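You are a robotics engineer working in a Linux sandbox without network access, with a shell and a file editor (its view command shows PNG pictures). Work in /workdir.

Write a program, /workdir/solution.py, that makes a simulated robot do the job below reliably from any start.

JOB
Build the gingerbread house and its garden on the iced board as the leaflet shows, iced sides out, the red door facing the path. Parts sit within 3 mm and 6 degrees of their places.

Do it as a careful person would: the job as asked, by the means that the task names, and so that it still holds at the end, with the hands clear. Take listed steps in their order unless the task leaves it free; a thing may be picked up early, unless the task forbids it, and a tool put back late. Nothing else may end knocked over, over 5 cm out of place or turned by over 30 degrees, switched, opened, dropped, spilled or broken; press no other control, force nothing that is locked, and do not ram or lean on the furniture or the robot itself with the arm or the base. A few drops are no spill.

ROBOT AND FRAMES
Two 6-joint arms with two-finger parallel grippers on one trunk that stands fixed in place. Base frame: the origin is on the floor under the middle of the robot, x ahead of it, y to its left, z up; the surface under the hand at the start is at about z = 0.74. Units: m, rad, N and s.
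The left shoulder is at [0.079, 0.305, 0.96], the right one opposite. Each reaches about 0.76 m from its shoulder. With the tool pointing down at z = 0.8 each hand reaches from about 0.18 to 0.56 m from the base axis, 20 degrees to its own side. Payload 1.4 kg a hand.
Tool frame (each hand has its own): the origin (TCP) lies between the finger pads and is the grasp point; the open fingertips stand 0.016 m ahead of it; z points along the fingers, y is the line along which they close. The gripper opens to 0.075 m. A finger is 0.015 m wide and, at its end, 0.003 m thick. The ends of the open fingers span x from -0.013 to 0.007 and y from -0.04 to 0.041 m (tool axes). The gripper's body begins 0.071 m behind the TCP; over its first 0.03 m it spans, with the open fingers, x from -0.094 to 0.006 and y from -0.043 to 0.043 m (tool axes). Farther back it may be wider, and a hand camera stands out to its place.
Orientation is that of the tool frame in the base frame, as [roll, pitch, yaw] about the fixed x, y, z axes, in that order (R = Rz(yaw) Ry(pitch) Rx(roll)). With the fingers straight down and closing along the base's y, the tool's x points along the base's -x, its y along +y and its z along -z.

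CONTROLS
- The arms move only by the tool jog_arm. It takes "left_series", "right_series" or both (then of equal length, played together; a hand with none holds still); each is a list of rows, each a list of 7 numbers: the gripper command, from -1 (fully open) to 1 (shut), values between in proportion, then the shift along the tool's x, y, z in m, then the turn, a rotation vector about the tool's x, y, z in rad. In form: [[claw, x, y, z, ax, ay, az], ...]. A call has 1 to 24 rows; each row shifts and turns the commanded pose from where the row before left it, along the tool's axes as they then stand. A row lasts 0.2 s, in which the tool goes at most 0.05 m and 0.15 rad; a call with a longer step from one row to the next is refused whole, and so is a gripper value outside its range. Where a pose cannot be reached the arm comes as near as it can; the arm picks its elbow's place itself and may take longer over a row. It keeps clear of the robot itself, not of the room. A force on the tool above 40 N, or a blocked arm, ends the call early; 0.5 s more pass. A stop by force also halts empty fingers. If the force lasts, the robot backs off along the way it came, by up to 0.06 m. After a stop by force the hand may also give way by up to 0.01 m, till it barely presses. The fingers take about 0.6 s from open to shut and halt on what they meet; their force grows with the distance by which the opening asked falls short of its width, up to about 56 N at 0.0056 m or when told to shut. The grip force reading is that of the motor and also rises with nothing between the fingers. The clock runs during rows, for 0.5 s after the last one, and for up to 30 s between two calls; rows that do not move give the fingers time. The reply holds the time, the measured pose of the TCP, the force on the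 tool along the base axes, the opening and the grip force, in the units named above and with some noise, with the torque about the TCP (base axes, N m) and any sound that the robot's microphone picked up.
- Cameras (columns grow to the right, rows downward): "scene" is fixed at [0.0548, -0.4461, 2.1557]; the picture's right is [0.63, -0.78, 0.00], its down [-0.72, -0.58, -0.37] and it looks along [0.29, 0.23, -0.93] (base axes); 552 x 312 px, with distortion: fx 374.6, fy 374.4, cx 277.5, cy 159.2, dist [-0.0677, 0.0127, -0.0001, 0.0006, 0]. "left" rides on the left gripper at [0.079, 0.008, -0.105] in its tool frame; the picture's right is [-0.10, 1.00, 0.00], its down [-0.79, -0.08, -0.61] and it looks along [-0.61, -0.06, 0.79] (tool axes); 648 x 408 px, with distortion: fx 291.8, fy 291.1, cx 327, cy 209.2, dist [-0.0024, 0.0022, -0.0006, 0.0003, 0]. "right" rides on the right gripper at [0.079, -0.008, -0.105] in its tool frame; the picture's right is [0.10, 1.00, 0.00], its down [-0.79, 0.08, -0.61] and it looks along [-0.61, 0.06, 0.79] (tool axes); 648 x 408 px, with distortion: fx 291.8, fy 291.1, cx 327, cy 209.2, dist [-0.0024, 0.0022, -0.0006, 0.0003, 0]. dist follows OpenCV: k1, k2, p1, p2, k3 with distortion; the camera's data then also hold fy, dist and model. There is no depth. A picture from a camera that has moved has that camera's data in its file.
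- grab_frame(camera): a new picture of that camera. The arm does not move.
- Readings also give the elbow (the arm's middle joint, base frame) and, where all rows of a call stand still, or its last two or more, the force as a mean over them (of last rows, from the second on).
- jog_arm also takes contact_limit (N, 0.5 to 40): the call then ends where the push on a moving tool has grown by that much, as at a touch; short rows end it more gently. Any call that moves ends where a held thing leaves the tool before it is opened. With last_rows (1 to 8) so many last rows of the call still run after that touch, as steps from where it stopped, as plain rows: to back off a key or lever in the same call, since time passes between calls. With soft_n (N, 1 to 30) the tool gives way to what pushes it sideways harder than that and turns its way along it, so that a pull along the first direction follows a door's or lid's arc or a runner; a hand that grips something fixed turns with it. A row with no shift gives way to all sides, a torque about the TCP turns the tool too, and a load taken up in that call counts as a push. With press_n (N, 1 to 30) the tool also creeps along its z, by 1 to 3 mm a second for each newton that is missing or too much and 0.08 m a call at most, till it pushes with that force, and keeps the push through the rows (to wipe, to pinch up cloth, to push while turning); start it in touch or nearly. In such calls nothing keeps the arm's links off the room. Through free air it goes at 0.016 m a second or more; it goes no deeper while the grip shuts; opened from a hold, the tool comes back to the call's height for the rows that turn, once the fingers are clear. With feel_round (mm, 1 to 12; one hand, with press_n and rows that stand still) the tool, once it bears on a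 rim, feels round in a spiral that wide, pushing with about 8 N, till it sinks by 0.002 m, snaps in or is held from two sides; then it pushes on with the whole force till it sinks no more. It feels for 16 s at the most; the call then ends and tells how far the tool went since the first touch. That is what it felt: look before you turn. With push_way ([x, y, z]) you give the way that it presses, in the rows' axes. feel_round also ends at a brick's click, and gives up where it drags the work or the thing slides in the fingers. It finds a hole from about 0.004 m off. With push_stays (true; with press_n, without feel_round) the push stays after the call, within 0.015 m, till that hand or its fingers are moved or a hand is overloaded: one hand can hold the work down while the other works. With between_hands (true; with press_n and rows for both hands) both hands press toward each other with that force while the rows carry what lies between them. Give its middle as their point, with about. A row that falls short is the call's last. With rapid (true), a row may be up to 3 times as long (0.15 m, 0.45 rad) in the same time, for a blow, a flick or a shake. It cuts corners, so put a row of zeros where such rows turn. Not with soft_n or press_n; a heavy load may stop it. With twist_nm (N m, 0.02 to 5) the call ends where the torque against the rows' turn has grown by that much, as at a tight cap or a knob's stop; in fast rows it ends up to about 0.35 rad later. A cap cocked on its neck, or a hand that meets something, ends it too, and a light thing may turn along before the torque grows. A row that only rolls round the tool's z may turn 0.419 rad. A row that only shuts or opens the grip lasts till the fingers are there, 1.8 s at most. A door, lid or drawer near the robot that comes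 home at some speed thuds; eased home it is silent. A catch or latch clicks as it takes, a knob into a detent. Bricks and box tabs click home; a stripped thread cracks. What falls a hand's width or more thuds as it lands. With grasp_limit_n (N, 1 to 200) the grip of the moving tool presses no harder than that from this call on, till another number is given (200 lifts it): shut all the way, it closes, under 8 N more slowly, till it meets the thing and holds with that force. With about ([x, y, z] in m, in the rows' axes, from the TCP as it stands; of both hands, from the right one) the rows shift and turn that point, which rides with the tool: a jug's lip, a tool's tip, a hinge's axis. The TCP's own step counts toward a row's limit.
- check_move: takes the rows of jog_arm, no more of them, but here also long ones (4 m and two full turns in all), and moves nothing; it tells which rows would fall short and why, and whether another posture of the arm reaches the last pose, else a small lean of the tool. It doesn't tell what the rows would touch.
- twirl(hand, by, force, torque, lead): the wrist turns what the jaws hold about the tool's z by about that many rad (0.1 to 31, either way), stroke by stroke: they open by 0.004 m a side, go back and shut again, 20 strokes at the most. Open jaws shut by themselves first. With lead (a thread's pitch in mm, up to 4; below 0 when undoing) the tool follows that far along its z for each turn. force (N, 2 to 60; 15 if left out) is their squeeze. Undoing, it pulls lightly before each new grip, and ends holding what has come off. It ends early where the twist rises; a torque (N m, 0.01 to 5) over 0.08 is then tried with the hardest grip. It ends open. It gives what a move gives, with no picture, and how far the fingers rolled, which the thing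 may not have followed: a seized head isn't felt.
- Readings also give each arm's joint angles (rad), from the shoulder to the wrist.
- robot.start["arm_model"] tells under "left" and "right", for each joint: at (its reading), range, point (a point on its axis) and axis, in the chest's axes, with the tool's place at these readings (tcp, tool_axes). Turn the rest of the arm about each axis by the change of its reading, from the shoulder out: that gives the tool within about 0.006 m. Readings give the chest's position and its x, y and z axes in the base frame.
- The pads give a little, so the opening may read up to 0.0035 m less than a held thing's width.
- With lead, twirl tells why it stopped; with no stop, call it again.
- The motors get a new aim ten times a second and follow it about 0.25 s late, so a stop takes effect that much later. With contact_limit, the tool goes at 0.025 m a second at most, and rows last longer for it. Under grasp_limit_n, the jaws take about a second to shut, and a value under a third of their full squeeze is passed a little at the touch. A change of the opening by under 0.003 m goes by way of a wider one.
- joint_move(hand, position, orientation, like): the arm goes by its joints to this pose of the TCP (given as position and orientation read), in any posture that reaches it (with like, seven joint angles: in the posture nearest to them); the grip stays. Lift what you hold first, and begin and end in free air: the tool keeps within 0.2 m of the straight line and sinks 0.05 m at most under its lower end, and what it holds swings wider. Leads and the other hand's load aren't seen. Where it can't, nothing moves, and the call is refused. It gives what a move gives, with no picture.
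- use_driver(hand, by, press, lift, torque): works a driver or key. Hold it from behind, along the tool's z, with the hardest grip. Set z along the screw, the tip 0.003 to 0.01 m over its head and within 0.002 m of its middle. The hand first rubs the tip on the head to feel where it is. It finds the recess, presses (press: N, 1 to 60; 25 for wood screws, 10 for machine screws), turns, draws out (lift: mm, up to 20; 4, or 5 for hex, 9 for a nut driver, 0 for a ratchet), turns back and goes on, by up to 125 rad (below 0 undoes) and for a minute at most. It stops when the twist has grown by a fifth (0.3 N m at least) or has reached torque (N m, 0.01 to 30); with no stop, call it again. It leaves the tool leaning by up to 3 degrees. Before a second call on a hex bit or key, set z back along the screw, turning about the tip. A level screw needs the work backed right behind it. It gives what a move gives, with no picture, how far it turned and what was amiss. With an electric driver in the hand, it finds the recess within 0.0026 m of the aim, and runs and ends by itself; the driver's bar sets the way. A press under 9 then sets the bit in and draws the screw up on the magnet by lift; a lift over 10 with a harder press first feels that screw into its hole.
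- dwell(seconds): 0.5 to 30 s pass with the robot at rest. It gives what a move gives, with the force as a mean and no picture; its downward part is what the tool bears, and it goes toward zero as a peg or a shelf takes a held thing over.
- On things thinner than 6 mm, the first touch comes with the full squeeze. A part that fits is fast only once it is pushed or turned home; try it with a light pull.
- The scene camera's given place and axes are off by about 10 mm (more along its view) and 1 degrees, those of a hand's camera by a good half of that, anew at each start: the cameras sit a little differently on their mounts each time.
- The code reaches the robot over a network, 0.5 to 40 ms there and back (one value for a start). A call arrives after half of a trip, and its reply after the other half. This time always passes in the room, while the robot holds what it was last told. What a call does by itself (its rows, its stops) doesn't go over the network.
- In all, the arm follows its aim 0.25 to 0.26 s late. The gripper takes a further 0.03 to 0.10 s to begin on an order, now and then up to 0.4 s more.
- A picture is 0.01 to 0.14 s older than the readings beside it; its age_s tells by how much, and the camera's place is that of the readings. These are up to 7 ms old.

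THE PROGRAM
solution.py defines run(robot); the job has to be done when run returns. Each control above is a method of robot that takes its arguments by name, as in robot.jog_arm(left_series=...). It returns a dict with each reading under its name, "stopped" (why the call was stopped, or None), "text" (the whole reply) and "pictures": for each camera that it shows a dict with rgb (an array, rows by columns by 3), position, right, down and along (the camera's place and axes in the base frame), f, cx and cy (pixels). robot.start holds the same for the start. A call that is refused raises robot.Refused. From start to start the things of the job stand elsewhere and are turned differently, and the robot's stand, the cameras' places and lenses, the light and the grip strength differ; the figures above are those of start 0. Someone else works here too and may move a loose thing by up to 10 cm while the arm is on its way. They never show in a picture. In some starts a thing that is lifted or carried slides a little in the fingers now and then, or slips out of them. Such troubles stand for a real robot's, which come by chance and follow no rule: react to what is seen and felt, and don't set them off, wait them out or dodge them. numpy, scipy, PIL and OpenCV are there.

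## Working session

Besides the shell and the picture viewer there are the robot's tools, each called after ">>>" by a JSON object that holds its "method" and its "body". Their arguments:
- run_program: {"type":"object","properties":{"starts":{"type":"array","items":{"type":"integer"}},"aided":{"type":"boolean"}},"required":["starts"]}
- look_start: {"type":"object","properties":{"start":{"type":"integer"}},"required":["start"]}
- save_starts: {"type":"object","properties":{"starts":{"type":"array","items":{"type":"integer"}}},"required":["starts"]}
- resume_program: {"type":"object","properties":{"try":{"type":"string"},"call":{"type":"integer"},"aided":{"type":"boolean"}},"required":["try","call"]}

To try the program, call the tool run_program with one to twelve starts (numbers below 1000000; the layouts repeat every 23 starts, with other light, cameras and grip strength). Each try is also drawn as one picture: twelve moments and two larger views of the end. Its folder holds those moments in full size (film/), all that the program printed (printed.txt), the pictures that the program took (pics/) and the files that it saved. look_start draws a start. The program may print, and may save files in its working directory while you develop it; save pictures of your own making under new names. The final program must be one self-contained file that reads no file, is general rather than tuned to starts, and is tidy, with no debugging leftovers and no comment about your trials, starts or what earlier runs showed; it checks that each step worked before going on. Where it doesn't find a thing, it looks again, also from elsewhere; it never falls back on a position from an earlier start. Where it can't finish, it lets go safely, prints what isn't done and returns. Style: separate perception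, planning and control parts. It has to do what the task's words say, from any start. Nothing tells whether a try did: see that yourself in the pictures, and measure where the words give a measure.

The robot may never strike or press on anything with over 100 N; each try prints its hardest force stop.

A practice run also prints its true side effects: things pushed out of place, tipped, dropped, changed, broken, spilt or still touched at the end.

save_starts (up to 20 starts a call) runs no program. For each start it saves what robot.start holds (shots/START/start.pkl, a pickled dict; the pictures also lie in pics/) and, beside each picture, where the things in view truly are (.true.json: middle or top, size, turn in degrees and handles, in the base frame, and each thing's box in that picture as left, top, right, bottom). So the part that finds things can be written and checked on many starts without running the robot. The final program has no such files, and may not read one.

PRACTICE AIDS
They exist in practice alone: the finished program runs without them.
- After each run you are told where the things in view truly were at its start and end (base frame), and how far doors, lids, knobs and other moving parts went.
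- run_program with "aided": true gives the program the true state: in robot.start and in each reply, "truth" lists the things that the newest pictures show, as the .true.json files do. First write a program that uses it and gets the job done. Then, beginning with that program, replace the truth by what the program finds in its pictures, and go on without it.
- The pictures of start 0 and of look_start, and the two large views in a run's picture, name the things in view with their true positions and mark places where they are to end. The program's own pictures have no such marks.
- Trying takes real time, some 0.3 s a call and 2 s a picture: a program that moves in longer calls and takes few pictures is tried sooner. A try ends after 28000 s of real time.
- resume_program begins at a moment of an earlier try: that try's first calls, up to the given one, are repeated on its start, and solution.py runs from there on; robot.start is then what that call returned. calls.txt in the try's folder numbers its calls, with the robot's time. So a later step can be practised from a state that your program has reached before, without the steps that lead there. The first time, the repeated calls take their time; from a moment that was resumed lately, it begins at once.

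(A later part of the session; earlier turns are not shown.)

```bash
cd /workdir && for f in x6 x7 x8 x9; do echo "--- $f"; cat dev/$f.py | cut -c1-220 | head -45; done; for r in 042_start23 042_start34 042_start50 042_start26 042_start47 044_start23 044_start34 044_start50 046_start23 046_start34 046_start39; do echo "## $r"; grep -v "fit\|glide\|^==" runs/$r/notes.txt | cut -c1-130 | head -24; done | head -150
```

```text
--- x6
def main(B):
    W=B.world;B.survey();rng=np.random.default_rng(1)
    for arm,p,asks in [(W.arms[0],p,[66.45]*12+[66.1]*12) for p in W.pieces[:2]]+[(W.arms[1],p,[59.7,59.4,58.4]*8) for p in W.pieces[8:10]]:
        D=B.drives[arm];s=arm.name
        def cmd(ask):
            t=SPY.t;r=SPY.jog_arm(**{s+'_series':[[1-ask/37.5,0,0,0,0,0,0]]})
            for a in W.arms: a.take_reading(r)
            D.grip=1-ask/37.5
            return r[s+'_grip_width']*1e3,r[s+'_finger_force'],'crash' in r['text'],SPY.t-t
        G=B.planner.takes(arm,p,np.array([0,0,0.025]));G=G[G.widths>0.055]
        if not np.isfinite(G.costs.min()): print('Trying none');continue
        g=G[G.costs.argmin()];g.openings=np.array(0.073)
        def pinch(w):
            out=[]
            for k,ask in enumerate(asks):
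                x=cmd(ask);y=cmd(73);X=x[2] or y[2]
                out.append('%.0f'%x[1]+("'" if x[3]>1.25 else '')+('X' if x[2] else 'Y' if y[2] else ''))
                if X: break
                if k%6==5: B.sees(arm,p,FINE)
                if k%2: D.settle(p.pose@g.poses@shifts(rng.uniform(-1,1,3)*(0.001,0.001,0.0015)),PADS,0.0005,1);D.jaws(0.073)
            print('Trying',p.name[:4],' '.join(out))
            return False
        D.pinch=pinch
        with contextlib.suppress(Stuck): B.grip(arm,p,g)
        B.go(arm,REST)
VERBOSE=0
--- x7
def main(B):
    global SPARE
    W=B.world;B.survey();rng=np.random.default_rng(1);PL=B.planner;giver,arm=W.arms;D=B.drives[arm];s=arm.name
    PL.grasps={k:g[g.widths<0.012] for k,g in PL.grasps.items()}
    post=Grasps(*zip(*[g for x in (-52.45,52.45) for y in (-1,1) for g in both_ways(np.array([x,0,44.])+5*np.array([0,y*.866,-.5]),np.array([1.,0,0]),np.array([0,y*.866,-.5]),10.7,0)]))
    tab=Grasps(*zip(*[g for y in (-1,1) for g in both_ways(np.array([0,0,90.5])+10*np.array([0,y*.7071,-.7071]),np.array([1.,0,0]),np.array([0,y*.7071,-.7071]),67,0)]))
    def cmd(ask):
        t=SPY.t;r=SPY.jog_arm(**{s+'_series':[[1-ask/37.5,0,0,0,0,0,0]]})
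        for a in W.arms: a.take_reading(r)
        D.grip=1-ask/37.5
        return r[s+'_grip_width']*1e3,r[s+'_finger_force'],'crash' in r['text'],SPY.t-t
    for p,G,ask,wide in ((W.pieces[1],post,10.4,17),(W.pieces[0],tab,66.33,75)):
        try:
            R=B.route=PL.relay(p,giver,[PL.takes(giver,p,PL.way_out(p)).best(60),G])
            if not np.isfinite(R.cost): print('Trying none');continue
            B.take(giver,p,R.holds[0][1]);g=R.holds[1][1];g.openings=np.array(wide*1e-3)
            def pinch(w):
                out=[]
                for k in range(40):
                    x=cmd(ask);y=cmd(wide);X=x[2] or y[2]
                    out.append('%.0f'%x[1]+("'" if x[3]>1.15 else '')+('X' if x[2] else 'Y' if y[2] else ''))
                    if X: break
                    if k%8==7: B.track(p,[arm,giver],arm.fingers+giver.fingers,FINE)
                    if k%4==3: D.settle(p.pose@g.poses@shifts(rng.uniform(-1,1,3)*(0.001,0.0007,0.001)),PADS,0.0005,1);D.jaws(wide*1e-3)
                print('Trying',ask,' '.join(out))
                return False
            D.pinch=pinch;PL.passing_cost=lambda *a:0
            B.hand_over(giver,g)
        except Stuck as e: print('Trying',e)
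        del D.pinch
        B.tidy_up()
VERBOSE=0
--- x8

def main(B):
    W=B.world;arm=W.arms[1];d=B.drives[arm];rng=np.random.default_rng(1)
    d.learn=lambda c:None
    def stats(tag):
        L=[]
        for base in ((-0.25,-0.1,1.5,1.3,1.57,-0.25),(0.2,0.0,1.3,0.9,1.2,0.9),(-0.5,-0.2,1.6,0.6,2.0,-1.0)):
            base=np.array(base);l=[]
            for s in (1,-1):
                d.travel([base+0.08*s,base]);l.append(d.lag())
            L.append(np.mean(l,axis=0))
        print('!!',tag,*[np.round(x*1e3).astype(int) for x in L])
    def sync():
        p=d.command if 0 else arm.read_pose(arm.joints);q0=arm.joints;t0=SPY.t
        q=SPY.log[-1][2]['right_joint angles']
        try:
            r=SPY.joint_move(hand='right',position=p[:3,3].tolist(),orientation=Rotation.from_matrix(p[:3,:3]).as_euler('xyz').tolist(),like=q)
        except SPY.Refused as e:
            print('!! refused',e);return
        arm.take_reading(r);d.command=p
        print('!! sync dt %.1f'%(SPY.t-t0),np.round((arm.joints-q0)*1e3,1),r['stopped'],r['text'][:200].replace('\n','|'))
    stats('start')
    sync();stats('synced')
    d.command=d.command@nudge(np.array([0.008,0.005,0,0,0.02,0]));stats('spoilt')
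    sync();stats('synced')
    d.travel([REST])
    try: d.travel([REST+np.array([0,0,0,0.25,0,0])])
    except Stuck as e: print('!!',e)
    d.travel([REST]);stats('after limit')
    sync();stats('synced')
VERBOSE=0
--- x9

def main(B):
    W=B.world;B.survey()
    for name in ('cane','stick'):
        piece=next(p for p in W.pieces if p.name==name)
        for k in range(3):
            if B.draw_near([piece]): continue
            arm,g=min(B.planner.first_holds(piece),key=lambda c:c[1].costs.min());g=g[g.costs.argmin()]
            B.route=Route(piece,W.places[0],0,[(arm,g)])
            try: B.take(arm,piece,g)
            except Stuck as e: print('!!',e)
            if arm.held: break
        if not arm.held: continue
        d=B.drives[arm];o=['%.1f/%.1f'%(arm.opening*1e3,arm.squeeze)]
        try:
            for w in ((8.4,6.4,4.4,0) if name=='stick' else (4.4,2.4,0)):
                d.jaws(w*MM);o.append('%.1f:%.1f/%.1f'%(w,arm.opening*1e3,arm.squeeze))
            SPY.dwell(seconds=2)
            print('!!',name,*o)
            B.advance(W.homes[piece])
        except Stuck as e: print('!!',name,e,*o)
        if arm.held: return
VERBOSE=0
## 042_start23
 > locate board
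 > locate garden rack
 > locate board
 > locate panel rack
  !! call 24 STOPPED stopped in row 1 (left hand): the held thing left the tool; the commanded pose is now the measured one
  !! call 24 heard: crash
Trying ask 0 2:0.1/0.0X
 > locate panel rack
Trying ask 62 7:7.2/7.1 7:3.9/4.8 8:9.9/10.0 8:11.0/10.7 9:10.9/10.7 10:6.9/6.9 11:14.7/14.7 12:15.0/14.8 14:14.4/14.5 16:12.3/12.
MISSING ['back gable', 'front gable', 'left wall', 'right wall', 'left roof', 'right roof', 'ridge', 'left cane', 'right cane', 'l
## 042_start34
 > locate board
 > locate garden rack
 > locate board
 > locate panel rack
  !! call 35 STOPPED stopped in row 1 (left hand): the held thing left the tool; the commanded pose is now the measured one
  !! call 35 heard: crash
Trying ask 0 2:6.3/5.8 3:4.3/3.8 4:0.1/0.1X
 > locate panel rack
  !! call 62 STOPPED stopped in row 1 (left hand): the held thing left the tool; the commanded pose is now the measured one
  !! call 62 heard: crash
Trying ask 62 3:4.3/4.2 4:0.1/0.1X
MISSING ['back gable', 'front gable', 'left wall', 'right wall', 'left roof', 'right roof', 'ridge', 'left cane', 'right cane', 'l
## 042_start50
 > locate board
 > locate garden rack
 > locate board
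 > locate panel rack
  !! call 39 STOPPED stopped in row 1 (left hand): the held thing left the tool; the commanded pose is now the measured one
  !! call 39 heard: crash
Trying ask 0 2:6.8/6.6 3:4.2/4.1 4:5.2/5.1 5:0.1/0.1X
Trying ask 62 7:9.3/9.5 7:7.1/7.9 8:21.8/7.0 8:7.3/6.9 9:13.0/12.9 10:13.0/14.1 11:13.2/13.6 12:13.8/13.5 14:14.0/13.9 16:10.2/10.
MISSING ['back gable', 'front gable', 'left wall', 'right wall', 'left roof', 'right roof', 'ridge', 'left cane', 'right cane', 'l
## 042_start26
 > locate board
 > locate garden rack
 > locate board
 > locate panel rack
Trying ask 0 7:5.4/5.1 7:9.2/9.1 8:7.3/7.2 8:6.8/7.1 9:11.7/11.3 10:13.5/13.6 11:13.0/13.2 12:13.9/13.4 14:13.1/14.0 16:13.4/14.1 
Trying ask 62 7:9.3/8.8 7:7.0/7.1 8:7.0/7.0 8:6.7/7.1 9:11.6/10.8 10:13.2/13.7 11:14.0/14.1 12:13.3/13.4 14:13.4/13.7 16:10.6/10.8
MISSING ['back gable', 'front gable', 'left wall', 'right wall', 'left roof', 'right roof', 'ridge', 'left cane', 'right cane', 'l
## 042_start47
 > locate board
 > locate garden rack
 > locate board
 > locate panel rack
Trying ask 0 7:8.6/8.6 7:6.2/6.6 8:10.6/10.7 8:10.1/10.1 9:12.6/11.8 10:12.2/11.9 11:11.6/12.2 12:9.3/9.0 14:12.0/11.8 16:14.8/14.
Trying ask 62 7:7.6/8.6 7:7.3/8.1 8:11.5/11.3 8:6.5/6.6 9:11.9/11.5 10:12.0/12.5 11:12.4/12.1 12:11.8/11.7 14:12.0/11.5 16:14.5/14
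MISSING ['back gable', 'front gable', 'left wall', 'right wall', 'left roof', 'right roof', 'ridge', 'left cane', 'right cane', 'l
## 044_start23
 > locate board
 > locate garden rack
 > locate board
 > locate panel rack
  !! call 29 heard: crash
Trying ask 65.4 15 13 0 0 0 0 0 0 0 0 0 0 0 0 0 0 0 0 0 0 0 0 0 0
 > locate panel rack
  !! call 145 heard: crash
Trying ask 65.4 15 0 0 0 0 0 0 0 0 0 0 0 0 0 0 0 0 0 0 0 0 0 0 0
MISSING ['back gable', 'front gable', 'left wall', 'right wall', 'left roof', 'right roof', 'ridge', 'left cane', 'right cane', 'l
## 044_start34
 > locate board
 > locate garden rack
 > locate board
 > locate panel rack
  !! call 29 heard: crash
Trying ask 65.4 10 14 0 0 0 0 0 0 0 0 0 0 0 0 0 0 0 0 0 0 0 0 0 0
  !! call 141 heard: crash
Trying ask 65.4 14 0 0 0 0 0 0 0 0 0 0 0 0 0 0 0 0 0 0 0 0 0 0 0
MISSING ['back gable', 'front gable', 'left wall', 'right wall', 'left roof', 'right roof', 'ridge', 'left cane', 'right cane', 'l
## 044_start50
 > locate board
 > locate garden rack
 > locate board
 > locate panel rack
  !! call 51 heard: crash
Trying ask 65.4 9 15 14 14 14 15 0X
 > locate panel rack
Trying ask 65.4 14 14 14 15 15 14 14 14 14 22 22 14 14 14 14 8 14 14 14 15 22 20 22 14
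MISSING ['back gable', 'front gable', 'left wall', 'right wall', 'left roof', 'right roof', 'ridge', 'left cane', 'right cane', 'l
## 046_start23
 > locate board
 > locate garden rack
 > locate board
 > locate panel rack
  !! call 31 heard: crash
Trying door 2 3' 3' 0'X
 > locate panel rack
  !! call 70 heard: crash
Trying wind 1 1' 1 0 2 4' 0'X
  !! call 89 STOPPED stopped in row 1 (right hand): the held thing left the tool; the commanded pose is now the measured one
  !! call 89 heard: crash
Trying fenc 4 0'X
Trying none
MISSING ['back gable', 'front gable', 'left wall', 'right wall', 'left roof', 'right roof', 'ridge', 'left cane', 'right cane', 'l
## 046_start34
 > locate board
 > locate garden rack
 > locate board
 > locate panel rack
  !! call 25 heard: crash
Trying door 3' 0X
  !! call 42 heard: crash
Trying wind 0'X
Trying fenc 0' 5 16 2 5 17 2 6 16 2 6 16 2 6 18 2 5 17 2 5 16 2 5 17
  !! call 212 STOPPED stopped in row 1 (right hand): the held thing left the tool; the commanded pose is now the measured one
  !! call 212 heard: crash
Trying fenc 1' 5 17 2 5 16 2 6 16 2 6 17 2 5 16 2 5 17 2 6 0'X
MISSING ['back gable', 'front gable', 'left wall', 'right wall', 'left roof', 'right roof', 'ridge', 'left cane', 'right cane', 'l
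## 046_start39
 > locate board
 > locate garden rack
 > locate board
 > locate panel rack
  !! call 24 heard: crash
Trying door 5 0'X
  !! call 45 heard: crash
Trying wind 4 4' 0'X
Trying fenc 2 5 11' 1 5 12' 1 5 11' 2 5 16 2 4 21 2 5 15 2 5 11' 1 4 14
  !! call 158 STOPPED stopped in row 1 (right hand): the held thing left the tool; the commanded pose is now the measured one
  !! call 158 heard: crash
Trying fenc 3 5 0'X
MISSING ['back gable', 'front gable', 'left wall', 'right wall', 'left roof', 'right roof', 'ridge', 'left cane', 'right cane', 'l
```

```bash
cd /workdir && for r in 042_start26 044_start23; do echo "--- $r"; sed -n '/^def main/,$p' runs/$r/solution.py | cut -c1-230; done; grep -h "^Trying" runs/042_*/notes.txt runs/044_*/notes.txt runs/043_*/notes.txt runs/045_*/notes.txt runs/047_*/notes.txt| cut -c1-330
```

```text
--- 042_start26
def main(B):
    W=B.world;B.survey();arm=W.arms[0];D=B.drives[arm]
    def cmd(ask,limit):
        r=SPY.jog_arm(left_series=[[1-ask/37.5,0,0,0,0,0,0]],grasp_limit_n=limit)
        r2=SPY.dwell(seconds=0.8)
        for a in W.arms: a.take_reading(r2)
        D.grip=1-ask/37.5
        return r['left_grip_width']*1e3,r['left_finger_force'],r2['left_grip_width']*1e3,r2['left_finger_force'],'crash' in r['text']+r2['text']
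    for p,ask,limits in ((W.pieces[0],0,(2,3,4,5,5,6,6,7,7,7.9,7.9,9,10,11,12,14,16,20)),(W.pieces[1],62,(3,4,5,5,6,6,7,7,7.9,7.9,9,10,11,12,14,16,20))):
        G=B.planner.takes(arm,p,np.array([0,0,0.025]));G=G[G.widths>0.06]
        if not np.isfinite(G.costs.min()): print('Trying none');continue
        def pinch(w):
            out=[];D.jaws(0.075)
            for lim in limits:
                x=cmd(ask,lim);out.append('%.0f:%.1f/%.1f'%(lim,x[1],x[3])+('X' if x[4] else ''))
                cmd(75,lim)
                if x[4]: break
            cmd(75,200)
            print('Trying ask',ask,' '.join(out[-11:]));return False
        D.pinch=pinch
        with contextlib.suppress(Stuck): B.grip(arm,p,G[G.costs.argmin()])
VERBOSE=0
--- 044_start23
def main(B):
    W=B.world;B.survey();arm=W.arms[0];D=B.drives[arm];rng=np.random.default_rng(1)
    def cmd(ask,limit):
        r=SPY.jog_arm(left_series=[[1-ask/37.5,0,0,0,0,0,0]],grasp_limit_n=limit)
        for a in W.arms: a.take_reading(r)
        D.grip=1-ask/37.5
        return r['left_grip_width']*1e3,r['left_finger_force'],'crash' in r['text']
    for p,ask,lim in ((W.pieces[0],65.4,8.5),(W.pieces[1],65.4,8.5)):
        G=B.planner.takes(arm,p,np.array([0,0,0.025]));G=G[G.widths>0.06]
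        if not np.isfinite(G.costs.min()): print('Trying none');continue
        g=G[G.costs.argmin()]
        def pinch(w):
            out=[];D.jaws(0.075)
            for k in range(24):
                x=cmd(ask,lim);out.append('%.0f'%x[1]+('X' if x[2] else ''))
                cmd(75,lim)
                if x[2]: break
                if k%4==3: B.sees(arm,p,FINE)
                D.settle(p.pose@g.poses@shifts(rng.uniform(-1,1,3)*(0.001,0.001,0.0015)),PADS,0.0005,1);D.jaws(0.075)
            cmd(75,200)
            print('Trying ask',ask,' '.join(out));return False
        D.pinch=pinch
        with contextlib.suppress(Stuck): B.grip(arm,p,g)
VERBOSE=0
Trying ask 0 2:0.1/0.0X
Trying ask 62 7:7.2/7.1 7:3.9/4.8 8:9.9/10.0 8:11.0/10.7 9:10.9/10.7 10:6.9/6.9 11:14.7/14.7 12:15.0/14.8 14:14.4/14.5 16:12.3/12.4 20:16.9/16.5
Trying ask 0 7:5.4/5.1 7:9.2/9.1 8:7.3/7.2 8:6.8/7.1 9:11.7/11.3 10:13.5/13.6 11:13.0/13.2 12:13.9/13.4 14:13.1/14.0 16:13.4/14.1 20:17.0/15.9
Trying ask 62 7:9.3/8.8 7:7.0/7.1 8:7.0/7.0 8:6.7/7.1 9:11.6/10.8 10:13.2/13.7 11:14.0/14.1 12:13.3/13.4 14:13.4/13.7 16:10.6/10.8 20:16.6/16.4
Trying ask 0 2:6.3/5.8 3:4.3/3.8 4:0.1/0.1X
Trying ask 62 3:4.3/4.2 4:0.1/0.1X
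Trying ask 0 7:8.6/8.6 7:6.2/6.6 8:10.6/10.7 8:10.1/10.1 9:12.6/11.8 10:12.2/11.9 11:11.6/12.2 12:9.3/9.0 14:12.0/11.8 16:14.8/14.7 20:19.0/18.9
Trying ask 62 7:7.6/8.6 7:7.3/8.1 8:11.5/11.3 8:6.5/6.6 9:11.9/11.5 10:12.0/12.5 11:12.4/12.1 12:11.8/11.7 14:12.0/11.5 16:14.5/14.9 20:18.9/18.9
Trying ask 0 2:6.8/6.6 3:4.2/4.1 4:5.2/5.1 5:0.1/0.1X
Trying ask 62 7:9.3/9.5 7:7.1/7.9 8:21.8/7.0 8:7.3/6.9 9:13.0/12.9 10:13.0/14.1 11:13.2/13.6 12:13.8/13.5 14:14.0/13.9 16:10.2/10.5 20:16.0/15.9
Trying ask 65.4 15 13 0 0 0 0 0 0 0 0 0 0 0 0 0 0 0 0 0 0 0 0 0 0
Trying ask 65.4 15 0 0 0 0 0 0 0 0 0 0 0 0 0 0 0 0 0 0 0 0 0 0 0
Trying ask 65.4 10 14 0 0 0 0 0 0 0 0 0 0 0 0 0 0 0 0 0 0 0 0 0 0
Trying ask 65.4 14 0 0 0 0 0 0 0 0 0 0 0 0 0 0 0 0 0 0 0 0 0 0 0
Trying ask 65.4 9 15 14 14 14 15 0X
Trying ask 65.4 14 14 14 15 15 14 14 14 14 22 22 14 14 14 14 8 14 14 14 15 22 20 22 14
Trying 67.3 1.1 0.0 0.5 0.4 1.1 0.2 1.0 0.5 0.3
Trying 67.0 0.8 0.6 0.8 1.5 0.1 0.5 1.1 0.1 0.4
Trying 66.7 0.5' 0.9' 1.0' 0.3' 1.4 0.4 0.0' 0.5' 0.3
Trying 67.3 0.9 0.1 0.2 0.9 0.6 0.4 0.5 0.5 0.8
Trying 67.0 0.6 0.4 0.5 1.1 0.7 0.8 0.5 0.7 0.6
Trying 66.7 0.5' 0.6' 2.4' 0.9' 0.7' 2.4' 2.1' 1.0' 0.7'
Trying 67.3 0.3 1.1 0.9 0.7 0.0 0.2 0.6 0.9 0.7
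Trying 67.0 0.4 0.9 1.1 0.4 1.0 0.7 0.3 0.4 0.4
Trying 66.7 0.5' 0.9 0.5' 0.3' 1.0' 0.7' 0.3 0.8' 0.0'
Trying 67.3 0.9 0.7 0.6 0.1 0.0 0.6 0.7 0.8 1.1
Trying 67.0 0.3 0.8 0.5 0.4 0.7 0.8 1.2 0.9 0.3
Trying 66.7 0.8' 0.6' 0.9' 1.1' 0.3' 0.9' 0.7' 1.0' 0.9'
Trying 67.3 1.1 0.8 0.4 1.0 0.2 1.3 1.3 0.9 0.4
Trying 67.0 1.1' 0.1 0.9' 0.7 1.0 0.4 0.6 0.6 0.7
Trying 66.7 1.1' 0.6 1.0' 0.9' 0.7 0.4' 1.1' 0.1' 0.5'
Trying 67.3 0.9 1.1 0.7 0.0 0.7 0.5 0.4 1.0 0.7
Trying 67.0 0.8 1.0 0.4 0.7 0.9 0.9 1.1 0.7 0.8
Trying 66.7 0.9' 1.3 1.2' 0.7' 0.2' 1.4' 0.7' 0.5' 1.0'
Trying 67.3 1.2 0.4 0.7 0.4 0.2 0.4 1.2 0.5 0.4
Trying 67.0 0.7 0.2 1.0' 0.2' 1.0 1.0 0.5 0.4 0.6
Trying 66.7 0.7' 0.8' 1.1' 0.9' 0.0'X
Trying 67.3 0.7 0.6 1.0 0.5 0.9 0.6 0.8 0.8 0.4
Trying 67.0 0.5 0.6 0.2 0.4 0.3 0.5' 1.0' 0.5 0.4
Trying 66.7 0.7' 0.4' 0.4' 0.7' 0.1' 0.6' 0.4' 0.5' 0.5'
Trying 67.3 1.0 1.8 0.7 1.3 1.0 0.9 1.0 0.8 0.1
Trying 67.0 0.4' 0.4 1.0 0.5 0.7 0.8 0.9 0.9 0.1
Trying 66.7 0.7 0.6' 0.9' 0.7 0.6' 1.0 0.5' 0.4' 0.6'
Trying 67.3 0.9 0.8 0.8 1.0 1.0 0.6 0.1 0.3' 0.9
Trying 67.0 0.5 0.5 0.5 0.6 1.0 0.5 0.8 0.4 0.9
Trying 66.7 0.3' 0.7' 0.8' 0.6' 0.9' 1.2' 1.2 1.4' 0.2
Trying 67.3 0.8 0.9 0.5 0.9 0.5 1.0 1.1 1.0 0.6
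Trying 67.0 0.4 0.6 0.6 0.1 0.5 0.6 1.3 0.7 0.7
Trying 66.7 0.7 0.3 0.0 0.4' 0.7 0.5' 0.4 1.0' 0.3'
Trying 67.3 0.1 0.5 0.8 0.3 0.9 0.5 0.7 0.7 0.4
Trying 67.0 0.7 0.1 0.7 0.8 0.3 1.4 0.9 1.5 0.7
Trying 66.7 0.7' 0.4' 1.0 0.0' 0.6' 0.3 1.0 0.7' 1.0'
Trying 10.4 8 6 6 6 6 6 6 6 5 5 6 6 6 6 6 6 5 6' 5 6 7 6 6 6 6 6 6 6 5 6 6 6 6 5 5 6 6 6 6 6
Trying the right hand missed the window gable
Trying 66.33 4' 12 4 3' 3' 4' 12 4 3' 4' 12 4 3' 4' 0'X
Trying the right hand missed the door gable
Trying 10.4 10 60'X
Trying the right hand missed the window gable
Trying a piece has slipped out of the fingers
Trying 10.4 0 20 8 6 19 8 10 20 6 5 5 6 6 5 5 5 6 5 5 6 6 6 5 6 5 6 5 5 6 6 5 5 6 6 6 6 5 6 5 6
Trying the right hand missed the window gable
Trying none
Trying 10.4 8 41'X
Trying the right hand missed the window gable
Trying a piece has slipped out of the fingers
```

```bash
cd /workdir && sed -n 18,28p runs/055_start108/notes.txt | cut -c1-200; python3 dev/calls.py 055_start108 160 182; echo;echo; sed -n 18,28p runs/055_start111/notes.txt | cut -c1-200
```

```text
 > hand_over 5.3 l(w7 -31,62 z+10+0-3 y+0+10+0 c0.6)
 > insert 0.2 
 s152(-2.4 0.1 16.3) p153(0.3 4.8 10.4)F2 s155(1.1 5.3 11.5) p157(-1.4 -0.1 4.3)F1 p158(-0.7 0.1 -0.5)F2 s160(0.5 0.0 0.4) placed164(0.7 0.0 0.3)
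== call 164 t=290 real=348 front gable
 > take 7.2 r(w7 -18,62 z-7+0-7 y+0-10+0 c5.7)
 > insert 0.9 
 s191(-0.3 0.8 37.4) p192(0.9 -0.6 22.3)F0 p193(1.2 -1.0 7.7)F2 p194(1.0 0.3 -1.0)F1 s196(0.6 0.9 -0.0) placed200(0.7 0.7 0.4)
== call 200 t=346 real=408 left wall
 > take 15.3 l(w7 40,44 z-5+0-9 y+0-10+0 c0.6) r(w7 -61,25 z+9+0-5 y+0+10+0 c10.5)
 > hand_over 14.7 r(w7 -61,25 z+9+0-5 y+0+10+0 c10.5)
 > insert 0.6 
160 pic r; 161 l n2 at 555 -125 828 by 0 0 0 lag 1 -1 2 F 0 0 0 w36.9/0.1
162 l n8 at 558 -77 835 by 3 48 7 lag -1 1 10 F 2 -2 -1 w36.9/0.1
163 pic l; 164 pic r; 165 l n22 at 274 365 1128 by -284 442 293 lag -4 2 -2 F 1 0 0 w36.9/0.0
166 r n24 at 471 -83 924 by 3 72 117 lag 3 6 -1 F 0 -1 1 w74.9/0.1
167 r n12 at 412 113 867 by -58 196 -56 lag 3 7 -1 F -1 -1 0 w74.9/0.1
168 r n2 at 414 112 867 by 1 -1 0 lag 0 2 0 F 0 -1 1 w0.1/37.1
169 r n2 at 414 112 867 by 0 0 0 lag 1 1 0 F 0 1 0 w21.0/0.1
170 pic r; 171 r n4 at 414 115 827 by 1 3 -40 lag 1 0 -8 F 0 -1 1 w21.0/0.1
172 pic r; 173 r n3 at 416 116 827 by 2 1 0 lag 5 2 -2 F -2 -2 0 w21.0/0.1
174 r n6 at 422 144 798 by 6 29 -29 lag 1 2 -5 F 0 -1 0 w21.0/0.2
175 pic r; 176 r n3 at 426 147 798 by 4 3 0 lag 3 2 -4 F -2 -2 0 w21.0/0.1
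177 r n3 at 425 146 797 by -1 -1 -1 lag 2 0 5 F 1 0 0 w21.0/0.2
178 r n2 at 424 146 796 by 0 0 0 lag 1 1 0 F 1 1 1 w6.7/4.5
179 r n4 at 425 146 800 by 0 -1 3 lag 4 3 13 F 1 1 -2 w6.7/4.5
180 r n4 at 425 144 806 by 1 -1 6 lag 4 3 14 F 1 1 -1 w6.7/4.9
181 r n4 at 426 144 812 by 1 -1 6 lag 5 4 15 F 0 2 -1 w6.7/4.4
182 r n4 at 425 142 813 by -2 -2 1 lag 7 4 19 F 1 0 -1 w6.7/4.7


 s135(2.3 -2.8 12.8 ~0.6) p136(0.7 1.3 1.6)F2 s138(0.6 -0.3 1.4) placed142(0.3 -0.2 0.3)
== call 142 t=242 real=289 front gable
 > take 9.6 r(w7 61,41 z-9+0-5 y+0-10+0 c2.7)
 > insert 0.9 
 s166(1.0 -0.3 36.2) p167(1.3 -0.9 21.4)F1 p168(0.7 -0.6 9.5)F1 p169(1.2 -1.1 -0.5)F1 s171(1.3 -0.5 0.6) placed175(1.8 -0.5 0.3)
== call 175 t=298 real=364 left wall
 > take 21.7 r(w7 42,54 z-9+0-5 y+0-10+0 c4.9) l(w7 10,11 z-7+0+7 y+0-10+0 c0.1) r(w7 18,62 z+7+0-7 y+0+10+0 c7.0)
 > hand_over 16.6 l(w7 10,11 z-7+0+7 y+0-10+0 c0.1)
 > hand_over 12.1 r(w7 18,62 z+7+0-7 y+0+10+0 c7.0)
 > hand_over 12.1 r(w7 18,62 z+7+0-7 y+0+10+0 c7.0)
 > insert 0.6 
```

```bash
cd /workdir && cat src/50_arm.py | sed -n 1,198p
```

```text
# ============================================================================
# The arms: kinematics, and where they truly are for what they read
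# ============================================================================

SIDES = {"left": 1, "right": -1}
JOINT_LOW = np.array([-2.58, -1.535, 0.035, -1.535, 0.035, -2.059])
JOINT_HIGH = np.array([3.019, 2.059, 3.054, 1.535, 3.106, 2.059])
UPPER_ARM, FOREARM, FOREARM_BEND = 0.264, np.hypot(0.245, 0.06), np.arctan2(0.06, 0.245)
FULL_OPENING = 0.075
PALM, FINGERS = palm_shape(), [finger_shape(1), finger_shape(-1)]
LINKS = link_shapes()
WAKE = wake_shape()


def link_frames(joints, side):
    """Frames of upper arm, forearm, wrist and tool, from the arm's foot."""
    q = np.moveaxis(np.asarray(joints, float), -1, 0)
    upper = turns(2, -side * q[0]) @ shift(x=0.02) @ turns(1, q[1])
    fore = upper @ shift(z=UPPER_ARM) @ turns(1, q[2] - np.pi / 2)
    wrist = fore @ shift(0.245, 0, 0.06) @ turns(1, q[3])
    tool = (wrist @ shift(x=0.074) @ turns(2, side * (q[4] - np.pi / 2)) @ turns(0, -side * q[5])
            @ (shift(0.1663, 0, -0.044) @ turn(y=np.pi / 2)))
    return upper, fore, wrist, tool


def joint_angles(tools, side):
    """Inverse of link_frames; beyond reach the elbow comes out straight."""
    x, z = tools[..., :3, 0], tools[..., :3, 2]
    wrist = tools[..., :3, 3] - 0.1663 * z - 0.044 * x
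    swing = np.arctan2(wrist[..., 1], wrist[..., 0])
    cos, sin = np.cos(swing), np.sin(swing)
    x, z = ((cos * v[..., 0] + sin * v[..., 1], cos * v[..., 1] - sin * v[..., 0], v[..., 2])
            for v in (x, z))
    pitch, yaw = np.arctan2(-z[2], z[0]), np.arcsin(np.clip(z[1], -1, 1))
    cos, sin = np.cos(pitch), np.sin(pitch)
    out = np.hypot(wrist[..., 0], wrist[..., 1]) - 0.02 - 0.074 * cos
    up = wrist[..., 2] + 0.074 * sin
    bend = np.arccos(np.clip((out ** 2 + up ** 2 - UPPER_ARM ** 2 - FOREARM ** 2)
                             / (2 * UPPER_ARM * FOREARM), -1, 1))
    shoulder = np.arctan2(out, up) - np.arctan2(FOREARM * np.sin(bend),
                                                UPPER_ARM + FOREARM * np.cos(bend))
    elbow = bend + FOREARM_BEND
    roll = np.arctan2(x[1] * np.cos(yaw) - (cos * x[0] - sin * x[2]) * np.sin(yaw),
                      -sin * x[0] - cos * x[2])
    return np.stack([-side * swing, shoulder, elbow, pitch - shoulder - elbow + np.pi / 2,
                     np.pi / 2 + side * yaw, -side * roll], axis=-1)


def margin(joints):
    """How far the joints are from their limits and from singular postures, in rad."""
    limits = np.minimum(joints - JOINT_LOW, JOINT_HIGH - joints).min(axis=-1)
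    straight = 0.7 * (joints[..., 2] - FOREARM_BEND - 0.25)
    return np.minimum(np.minimum(limits, straight), 1.3 - np.abs(joints[..., 4] - np.pi / 2))


def finger_frames(opening):
    return [shifts(np.multiply.outer(0.5 * opening, (0, side, 0))) for side in (1, -1)]


def finger_boxes(tools, opening):
    return Boxes.join([finger.boxes.at(tools @ local) for finger, local in zip(FINGERS, finger_frames(opening))])


def hand_boxes(tools, opening):
    return Boxes.join([PALM.boxes.at(tools), finger_boxes(tools, opening)])


def read_tool(reading, name):
    rotation = Rotation.from_euler("xyz", reading[name + "_orientation"]).as_matrix()
    return frame(reading[name + "_position"], rotation)


def read_camera(picture):
    axes = np.array([picture["right"], picture["down"], picture["along"]], float).T
    return frame(picture["position"], orthonormal(axes))


class Flaws:
    """An arm's errors: the place of its foot, its joints' zeros and their backlash."""

    SIGMA = np.r_[[0.006] * 3, [0.02] * 3, 0.01, 0.025, 0.03, 0.04, 0.04, 0.04, [0.002] * 6]

    def __init__(self):
        self.values = np.r_[np.zeros(12), 0.002, np.zeros(5)]

    def move(self, step):
        self.values = self.values + step


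class Arm:
    """One arm's readings, and the estimate of its true tool and camera."""

    BACKLASH = 0.003

    def __init__(self, name, start, belief):
        self.name, self.side, self.belief = name, SIDES[name], belief
        self.foot = shift(0.06, 0.3 * self.side, 0.96)
        read = read_tool(start, name)
        self.mount = inverse(read) @ read_camera(start["pictures"][name])
        self.joints = self.read_joints(read)
        self.slack_side = np.zeros(6)
        self.flaws = Flaws()
        self.tool = Body(name + " hand", PALM, local=read)
        self.camera = Body(name + " camera", parent=self.tool, local=self.mount)
        self.fingers = [Body(name + " finger", shape, self.tool) for shape in FINGERS]
        self.links = [Body(name + " link", shape) for shape in LINKS]
        self.sight = View(start["pictures"][name], self.camera, [])
        self.held = None
        belief.doubt(self.flaws, Flaws.SIGMA)
        belief.doubt(self.camera, (0.003, 0.003, 0.005, 0.007, 0.007, 0.007))
        belief.doubt(self.tool, np.zeros(6))
        self.follow(read, memory=0.0)
        self.take_reading(start)

    def read_joints(self, read):
        return joint_angles(inverse(self.foot) @ read, self.side)

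    def read_pose(self, joints):
        return self.foot @ link_frames(joints, self.side)[-1]

    def frames(self, joints, flaws=None):
        """True frames of the links at these joint readings."""
        flaws = self.flaws.values if flaws is None else flaws
        foot = self.foot @ nudge(flaws[:6])
        true = joints + flaws[6:12] - flaws[12:] * self.slack_side
        return [foot @ link for link in link_frames(true, self.side)]

    def solve(self, tools):
        """Joint readings at which the tool is truly at these poses."""
        flaws = self.flaws.values
        true = joint_angles(inverse(self.foot @ nudge(flaws[:6])) @ tools, self.side)
        beyond = true[..., 2:3] <= FOREARM_BEND
        return np.where(beyond, true, true - flaws[6:12] + flaws[12:] * self.slack_side)

    def sensitivity(self):
        """The modelled tool pose, and how it changes with each flaw."""
        pose = self.frames(self.joints)[-1]
        others = [self.frames(self.joints, self.flaws.values + 1e-5 * e)[-1] for e in np.eye(18)]
        return pose, np.array([offset(pose, other) for other in others]).T / 1e-5

    def follow(self, read, memory=None):
        """Carry the estimate of the true tool over to a new reading."""
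        joints = self.read_joints(read)
        change = joints - self.joints
        if memory is None:
            if np.abs(change).max() < 1e-5:
                return
            memory = np.exp(-np.abs(change).max() / 0.3)
        old_pose, old = self.sensitivity()
        self.joints = joints
        self.slack_side = np.clip(self.slack_side + change / self.BACKLASH, -1, 1)
        pose, new = self.sensitivity()
        self.tool.local = pose @ nudge(memory * offset(old_pose, self.tool.local))
        by_joint = new[:, 6:12] * np.minimum(0.5 * np.abs(change), 0.0012)
        noise = by_joint @ by_joint.T + np.diag(
            (1 - memory ** 2) * np.repeat((0.001, 0.003), 3) ** 2 + np.repeat((1e-4, 4e-4), 3) ** 2)
        self.belief.predict(self.tool, [self.flaws, self.tool],
                            np.c_[new - memory * old, memory * np.eye(6)], noise)

    def take_reading(self, reading):
        self.follow(read_tool(reading, self.name))
        self.angles = list(reading[self.name + "_joint angles"])
        self.opening = reading[self.name + "_grip_width"]
        self.squeeze = reading[self.name + "_finger_force"]
        for finger, local in zip(self.fingers, finger_frames(self.opening)):
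            finger.local = local

    def take_picture(self, picture):
        self.follow(read_camera(picture) @ inverse(self.mount))

    def bodies(self):
        for link, pose in zip(self.links, self.frames(self.joints)):
            link.local = pose
        return [self.tool] + self.fingers + self.links

    @contextlib.contextmanager
    def supposed(self, joints):
        """For a while, the arm counts as standing at these joint readings."""
        before = self.joints, self.tool.local
        self.joints, self.tool.local = joints, self.frames(joints)[-1]
        try:
            yield
        finally:
            self.joints, self.tool.local = before

    def link_boxes(self, joints):
        return Boxes.join([link.boxes.at(pose) for link, pose in zip(LINKS, self.frames(joints))])

    def boxes(self, joints=None, opening=None, load=True):
        """The room that the arm and its load take at these joint readings."""
        joints = self.joints if joints is None else joints
        tools = self.frames(joints)[-1]
        parts = [self.link_boxes(joints), hand_boxes(tools, self.opening if opening is None else opening)]
        if load and self.held:
            parts.append(self.held.shape.boxes.at(tools @ self.held.local))
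        return Boxes.join(parts)
```

```bash
cd /workdir && cat src/62_paths.py; cat dev/replay.py
```

```text
class Stuck(Exception):
    """A step did not work out."""


REST = np.array([-0.25, -0.3, 1.5, 1.45, np.pi / 2, -0.25])
HAND_SPOTS = np.array([(0, 0, 0.03, 1), (0.09, 0, -0.11, 1), (-0.09, 0, -0.08, 1)])


def detours(arm, joints):
    """Postures near the given one, from which the hand has more room."""
    tool = arm.frames(joints)[-1]
    inward = (arm.foot - tool)[:3, 3] * (1, 1, 0)
    up, back, inward = np.array([0, 0, 1.0]), -tool[:3, 2], inward / norm(inward)
    aside = np.cross(up, inward)
    steps = [0.04 * up, 0.04 * back, 0.09 * up, 0.09 * back, 0.06 * up + 0.03 * inward,
             0.13 * up + 0.07 * inward, 0.06 * up + 0.1 * inward, 0.07 * (up + back), 0.15 * up,
             0.07 * up + 0.04 * (inward + aside), 0.07 * up + 0.04 * (inward - aside),
             0.02 * up + 0.05 * inward, 0.03 * (up + inward + aside), 0.03 * (up + inward - aside)]
    postures = arm.solve(shifts(np.array(steps)) @ tool)
    return list(postures[margin(postures) > min(margin(joints) - 0.02, 0.03)])


def look_out(world, arm, tool, support):
    """A posture over a tool pose, high enough to miss these things even if they were moved."""
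    top = max(apply(body.pose, body.shape.corners)[:, 2].max() for body in world.on(support))
    layer = Boxes(shift(0.5, 0, top - 0.2)[None], np.array([(0.6, 1.0, 0.2)]))
    joints = arm.solve(tool)
    postures = np.array([joints] + detours(arm, joints))
    moved = np.linalg.norm(arm.frames(postures)[-1][:, :3, 3] - tool[:3, 3], axis=1)
    merit = (np.minimum(arm.boxes(postures).gap(layer), 0.012) - 0.05 * moved
             + np.minimum(arm.boxes(postures).gap(world.obstacles()), 0.015)
             + 0.1 * np.minimum(margin(postures), 0.05))
    return postures[merit.argmax()]


def joint_line(a, b, step):
    return np.linspace(a, b, int(np.abs(b - a).max() / step) + 2)


def find_path(world, arm, goal, least_gap=0.003):
    """Postures to pass on the way to the goal, with as little time near things as can be; or None."""
    obstacles, ends = world.around(arm), np.array([arm.joints, goal])
    end_gaps, end_points = arm.boxes(ends).gap(obstacles), arm.frames(ends)[-1][:, :3, 3]
    leaving, arriving = ([tuple(posture) for posture in [end] + detours(arm, end)] for end in ends)
    halfways = [REST, (ends[0] + REST) / 2, (goal + REST) / 2] + [np.r_[end[0], REST[1:5], goal[5]] for end in ends]

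    @functools.lru_cache(maxsize=None)
    def risk(a, b):
        line = joint_line(np.array(a), np.array(b), 0.035)
        gaps, tools = arm.boxes(line).gap(obstacles), arm.frames(line)[-1]
        travelled = np.linalg.norm(tools[:, None, :3, 3] - end_points, axis=2)
        wanted = np.minimum((end_gaps - 0.3 * np.abs(end_gaps) + 0.05 * travelled).min(axis=1), 0.008)
        if np.any(gaps < np.minimum(wanted, least_gap)):
            return np.inf
        steps = np.linalg.norm(np.diff(tools[:, :3] @ HAND_SPOTS.T, axis=0), axis=1).max(axis=1)
        danger = np.exp(-np.maximum(gaps, 0) / 0.008) - np.exp(-5)
        return 60 * steps @ (danger[1:] + danger[:-1]) + 20 * np.any(gaps < wanted)

    trails = []
    for first, last, halfway in itertools.product(leaving, arriving, [None] + halfways):
        trail = [first, last] if halfway is None else [first, tuple(halfway), last]
        length = np.abs(np.diff([leaving[0]] + trail + [arriving[0]], axis=0)).max(axis=1)
        trails.append((risk(leaving[0], first) + risk(last, arriving[0]) + np.sum(length + 0.1 * (length > 0)), trail))
    least, best = np.inf, None
    for cost, trail in sorted(trails):
        if cost + 0.2 >= least:
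            break
        for a, b in zip(trail, trail[1:]):
            cost += risk(a, b) if cost < least else 0
        if cost < least:
            least, best = cost, [np.array(posture) for posture in trail + [arriving[0]]]
    return best


def looking_at(arm, point, distances, off_centre):
    """Tool poses from which the hand's camera sees a point past the fingers."""
    draws = np.random.default_rng(0).uniform(-1, 1, (6, 4000))
    azimuth, height, below, aside, roll = (np.array([0, 39, 11, 0, 0])[:, None] + draws[:5] * np.array(
        [180, 31, 0.5 * off_centre, off_centre, 60])[:, None]) * DEG
    distance = np.interp(draws[5], (-1, 1), distances)
    level = frame(rotation=[[0, 0, 1], [1, 0, 0], [0, 1, 0]])
    cameras = (shifts(point) @ turns(2, azimuth) @ turns(1, height) @ level
               @ shifts(np.outer(distance, (0, 0, -1))) @ turns(2, roll) @ turns(0, -below) @ turns(1, aside))
    return cameras @ inverse(arm.camera.local)


def overviews(world, arm, spot, distance, count=3):
    """Easy postures, high over the table, from which the hand sees a spot from different sides."""
    tools = looking_at(arm, spot, (distance, distance + 0.09), 8)
    postures = arm.solve(tools)
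    eyes = (tools @ arm.camera.local)[:, :3, 3]
    rank = (0.3 * np.abs(postures - REST).sum(axis=1) - np.minimum(margin(postures), 0.4)
            + 3 * np.linalg.norm(eyes - spot, axis=1))
    rank[(tools[:, 2, 3] < 0.92) | (margin(postures) < 0.05)] = np.inf
    able = np.flatnonzero(np.isfinite(rank))
    if len(able):
        rank[able[arm.boxes(postures[able]).gap(world.obstacles()) < 0.02]] = np.inf
    chosen = []
    while len(chosen) < count and np.isfinite(rank).any():
        chosen.append(rank.argmin())
        rank[np.linalg.norm(eyes - eyes[chosen[-1]], axis=1) < 0.12] = np.inf
    return list(postures[chosen])


def sharpness(world, arm, piece, reference):
    """What the arm's picture would tell of the piece's pose relative to the reference bodies."""
    edges = Edges(arm.sight.but(bodies=world.bodies()), [piece] + reference, 2)
    spreads = [np.linalg.inv(4 * edges.information(bodies, piece.pose) + np.diag(np.repeat(sigma, 3) ** -2.0))
               for bodies, sigma in (([piece], (0.01, 0.1)), (reference, (0.002, 0.005)))]
    return np.linalg.inv(spreads[0] + spreads[1] * bool(reference))


def viewpoint(world, arm, piece, reference, spots, keep_out, known, avoid):
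    """Postures from which the arm sees where the given spots of a piece are, best first."""
    point = apply(piece.pose, spots.mean(axis=0))
    postures = np.r_[arm.joints[None], arm.solve(looking_at(arm, point, (0.16, 0.36), 22))]
    postures = postures[margin(postures) > 0.1]
    gaps = np.minimum(arm.boxes(postures).gap(world.obstacles()), arm.boxes(postures).gap(keep_out) - 0.01)
    postures = postures[gaps > 0.02]
    eyes = (arm.frames(postures)[-1] @ arm.camera.local)[:, :3, 3]
    effort = 0.1 * np.abs(postures - arm.joints).max(axis=1) + 0.1 / margin(postures)
    effort[np.all(postures == arm.joints, axis=1)] = 0
    for eye in avoid:
        effort += 5 * (np.linalg.norm(eyes - eye, axis=1) < 0.07)
    levers = np.vstack([np.c_[np.eye(3), np.cross(np.eye(3), spot).T] for spot in spots])

    def blur(information):
        return np.sqrt(np.trace(levers @ np.linalg.inv(information) @ levers.T) / len(spots))

    rank, choices = effort + 4 * np.linalg.norm(eyes - point, axis=1), []
    for _ in range(min(36, len(postures))):
        index = rank.argmin()
        with arm.supposed(postures[index]):
            remaining = blur(known + sharpness(world, arm, piece, reference))
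        if remaining < 0.85 * blur(known):
            choices.append((remaining * (1 + 0.4 * effort[index]), index))
        rank += 1.2 * np.exp(-np.sum((eyes - eyes[index]) ** 2, axis=1) / 0.05 ** 2)
    return [postures[index] for _, index in sorted(choices)]


def resting_spots(world, arm):
    """Postures in which the held piece all but touches a free spot of the table, best first."""
    spots = np.array([(x, y * arm.side, 0) for x in (0.27, 0.33, 0.4) for y in (0.05, 0.15, 0.25, 0.35, 0.5)])
    tools = (shifts(spots)[:, None] @ TURNINGS[TURNINGS[:, 2, 2] < -0.4]).reshape(-1, 4, 4)
    poses = tools @ arm.held.local
    tools[:, 2, 3] = TABLE_Z + 0.005 - (poses[:, 2, :3] @ arm.held.shape.corners.T + poses[:, 2, 3:]).min(axis=1)
    postures = arm.solve(tools)
    postures = postures[margin(postures) > 0.1]
    things = Boxes.join([body.boxes() for body in world.things() if body is not arm.held])
    gaps = np.minimum(arm.boxes(postures).gap(things), 4 * arm.boxes(postures, load=False).gap(FURNITURE))
    return postures[np.argsort(-gaps)[:3]]


def opening_to_leave(world, arm):
    """The opening at which the fingers are drawn back with the most room to all sides."""
    obstacles = world.around(arm)
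    openings = np.minimum(arm.width + np.array([LEEWAY, 0.01, 0.014, 0.018, 0.024, 0.03]), FULL_OPENING)
    tools = arm.tool.pose @ shifts(np.outer(np.linspace(0, STAND_OFF, 6), (0, 0, -1)))
    gaps = [finger_boxes(tools, opening).gap(obstacles, 0.012) for opening in openings]
    return openings[np.argmax(np.min(gaps, axis=1) + 0.3 * np.mean(gaps, axis=1))]
"""Offline: restore a run's fit and draw it.  exec(open('dev/replay.py').read()); R=Replay('025')"""
exec(open('/workdir/dev/lib.py').read())
sys.path.insert(0,'/workdir/dev')
import zlib
from pic import pics_of
_h=open('/workdir/dev/hooks.py').read()
exec(_h[_h.index('def all_bodies'):_h.index('def mark')])
_PL=[]
class Replay:
    def __init__(s,run):
        s.dir,s.L,s.P=pics_of(run);st=copy.deepcopy(s.L['start'])
        for c,p in st['pictures'].items():
            f=s.dir+'/pics/000_%s.png'%c
            p['rgb']=cv2.imread(f)[:,:,::-1].copy() if _g.glob(f) else np.zeros(p['rgb'],np.uint8)
        class R: start=st
        s.B=Builder(R);s.W=s.B.world
    def reply(s,call): return s.L['log'][call-1-s.L['call0']][2]
    def view(s,call,cam=None):
        W=s.W
        if call==0:
            cam=cam or 'scene';p=s.B.start['pictures'][cam]
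        else:
            name,kw,k=s.L['log'][call-1-s.L['call0']];cam=kw['camera']
            p=dict(k['pictures'][cam],rgb=cv2.imread(s.P[call])[:,:,::-1].copy())
        return View(p,{'scene':W.overhead,'left':W.arms[0].camera,'right':W.arms[1].camera}[cam],W.bodies())
    def at(s,call): set_state(s.B,s.L['states'][call])
    def before_fit(s,i):
        f=s.L['fits'][i];S=dict(f['state']);c=S['cov']
        if c.ndim==1:
            n=int((np.sqrt(8*len(c)+1)-1)/2);M=np.zeros((n,n));M[np.triu_indices(n)]=c;S['cov']=M+M.T-np.diag(M.diagonal())
        set_state(s.B,S);L=all_bodies(s.W)
        return [s.view(*v) for v in f['views']],[L[k] for k in f['wanted']],f['stages']
    def fit(s,i):
        V,wanted,stages=s.before_fit(i);F=Fit(s.W.belief,V,wanted,stages);F.accept();return F
def crop(I,box,scale=1):
    x0,y0,x1,y1=[int(v*scale) for v in box];return I[y0:y1,x0:x1]
def photo(v):
    I=np.clip(v.photo,0,255).astype(np.uint8)[:,:,::-1];return np.ascontiguousarray(I[::-1,::-1] if v.size[0]>600 else I)
def outline(v,s=4,bodies=None):
    """photo enlarged, with the model's face borders"""
    w=v.but(lens=scaled_lens(v.lens,s/2),size=(v.size[0]*s//2,v.size[1]*s//2));D=Drawing(w,1);F=D.faces
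    I=cv2.resize(np.clip(v.photo,0,255).astype(np.uint8)[:,:,::-1],None,fx=s,fy=s,interpolation=cv2.INTER_CUBIC)
    key=D.bodies[F]*100+D.paints[F]
    e=np.zeros(F.shape,bool);e[1:]|=key[1:]!=key[:-1];e[:,1:]|=key[:,1:]!=key[:,:-1]
    I[e]=(0.4*I[e]+0.6*np.array([255,255,0])).astype(np.uint8)
    return np.ascontiguousarray(I[::-1,::-1]) if v.size[0]>600 else I
```

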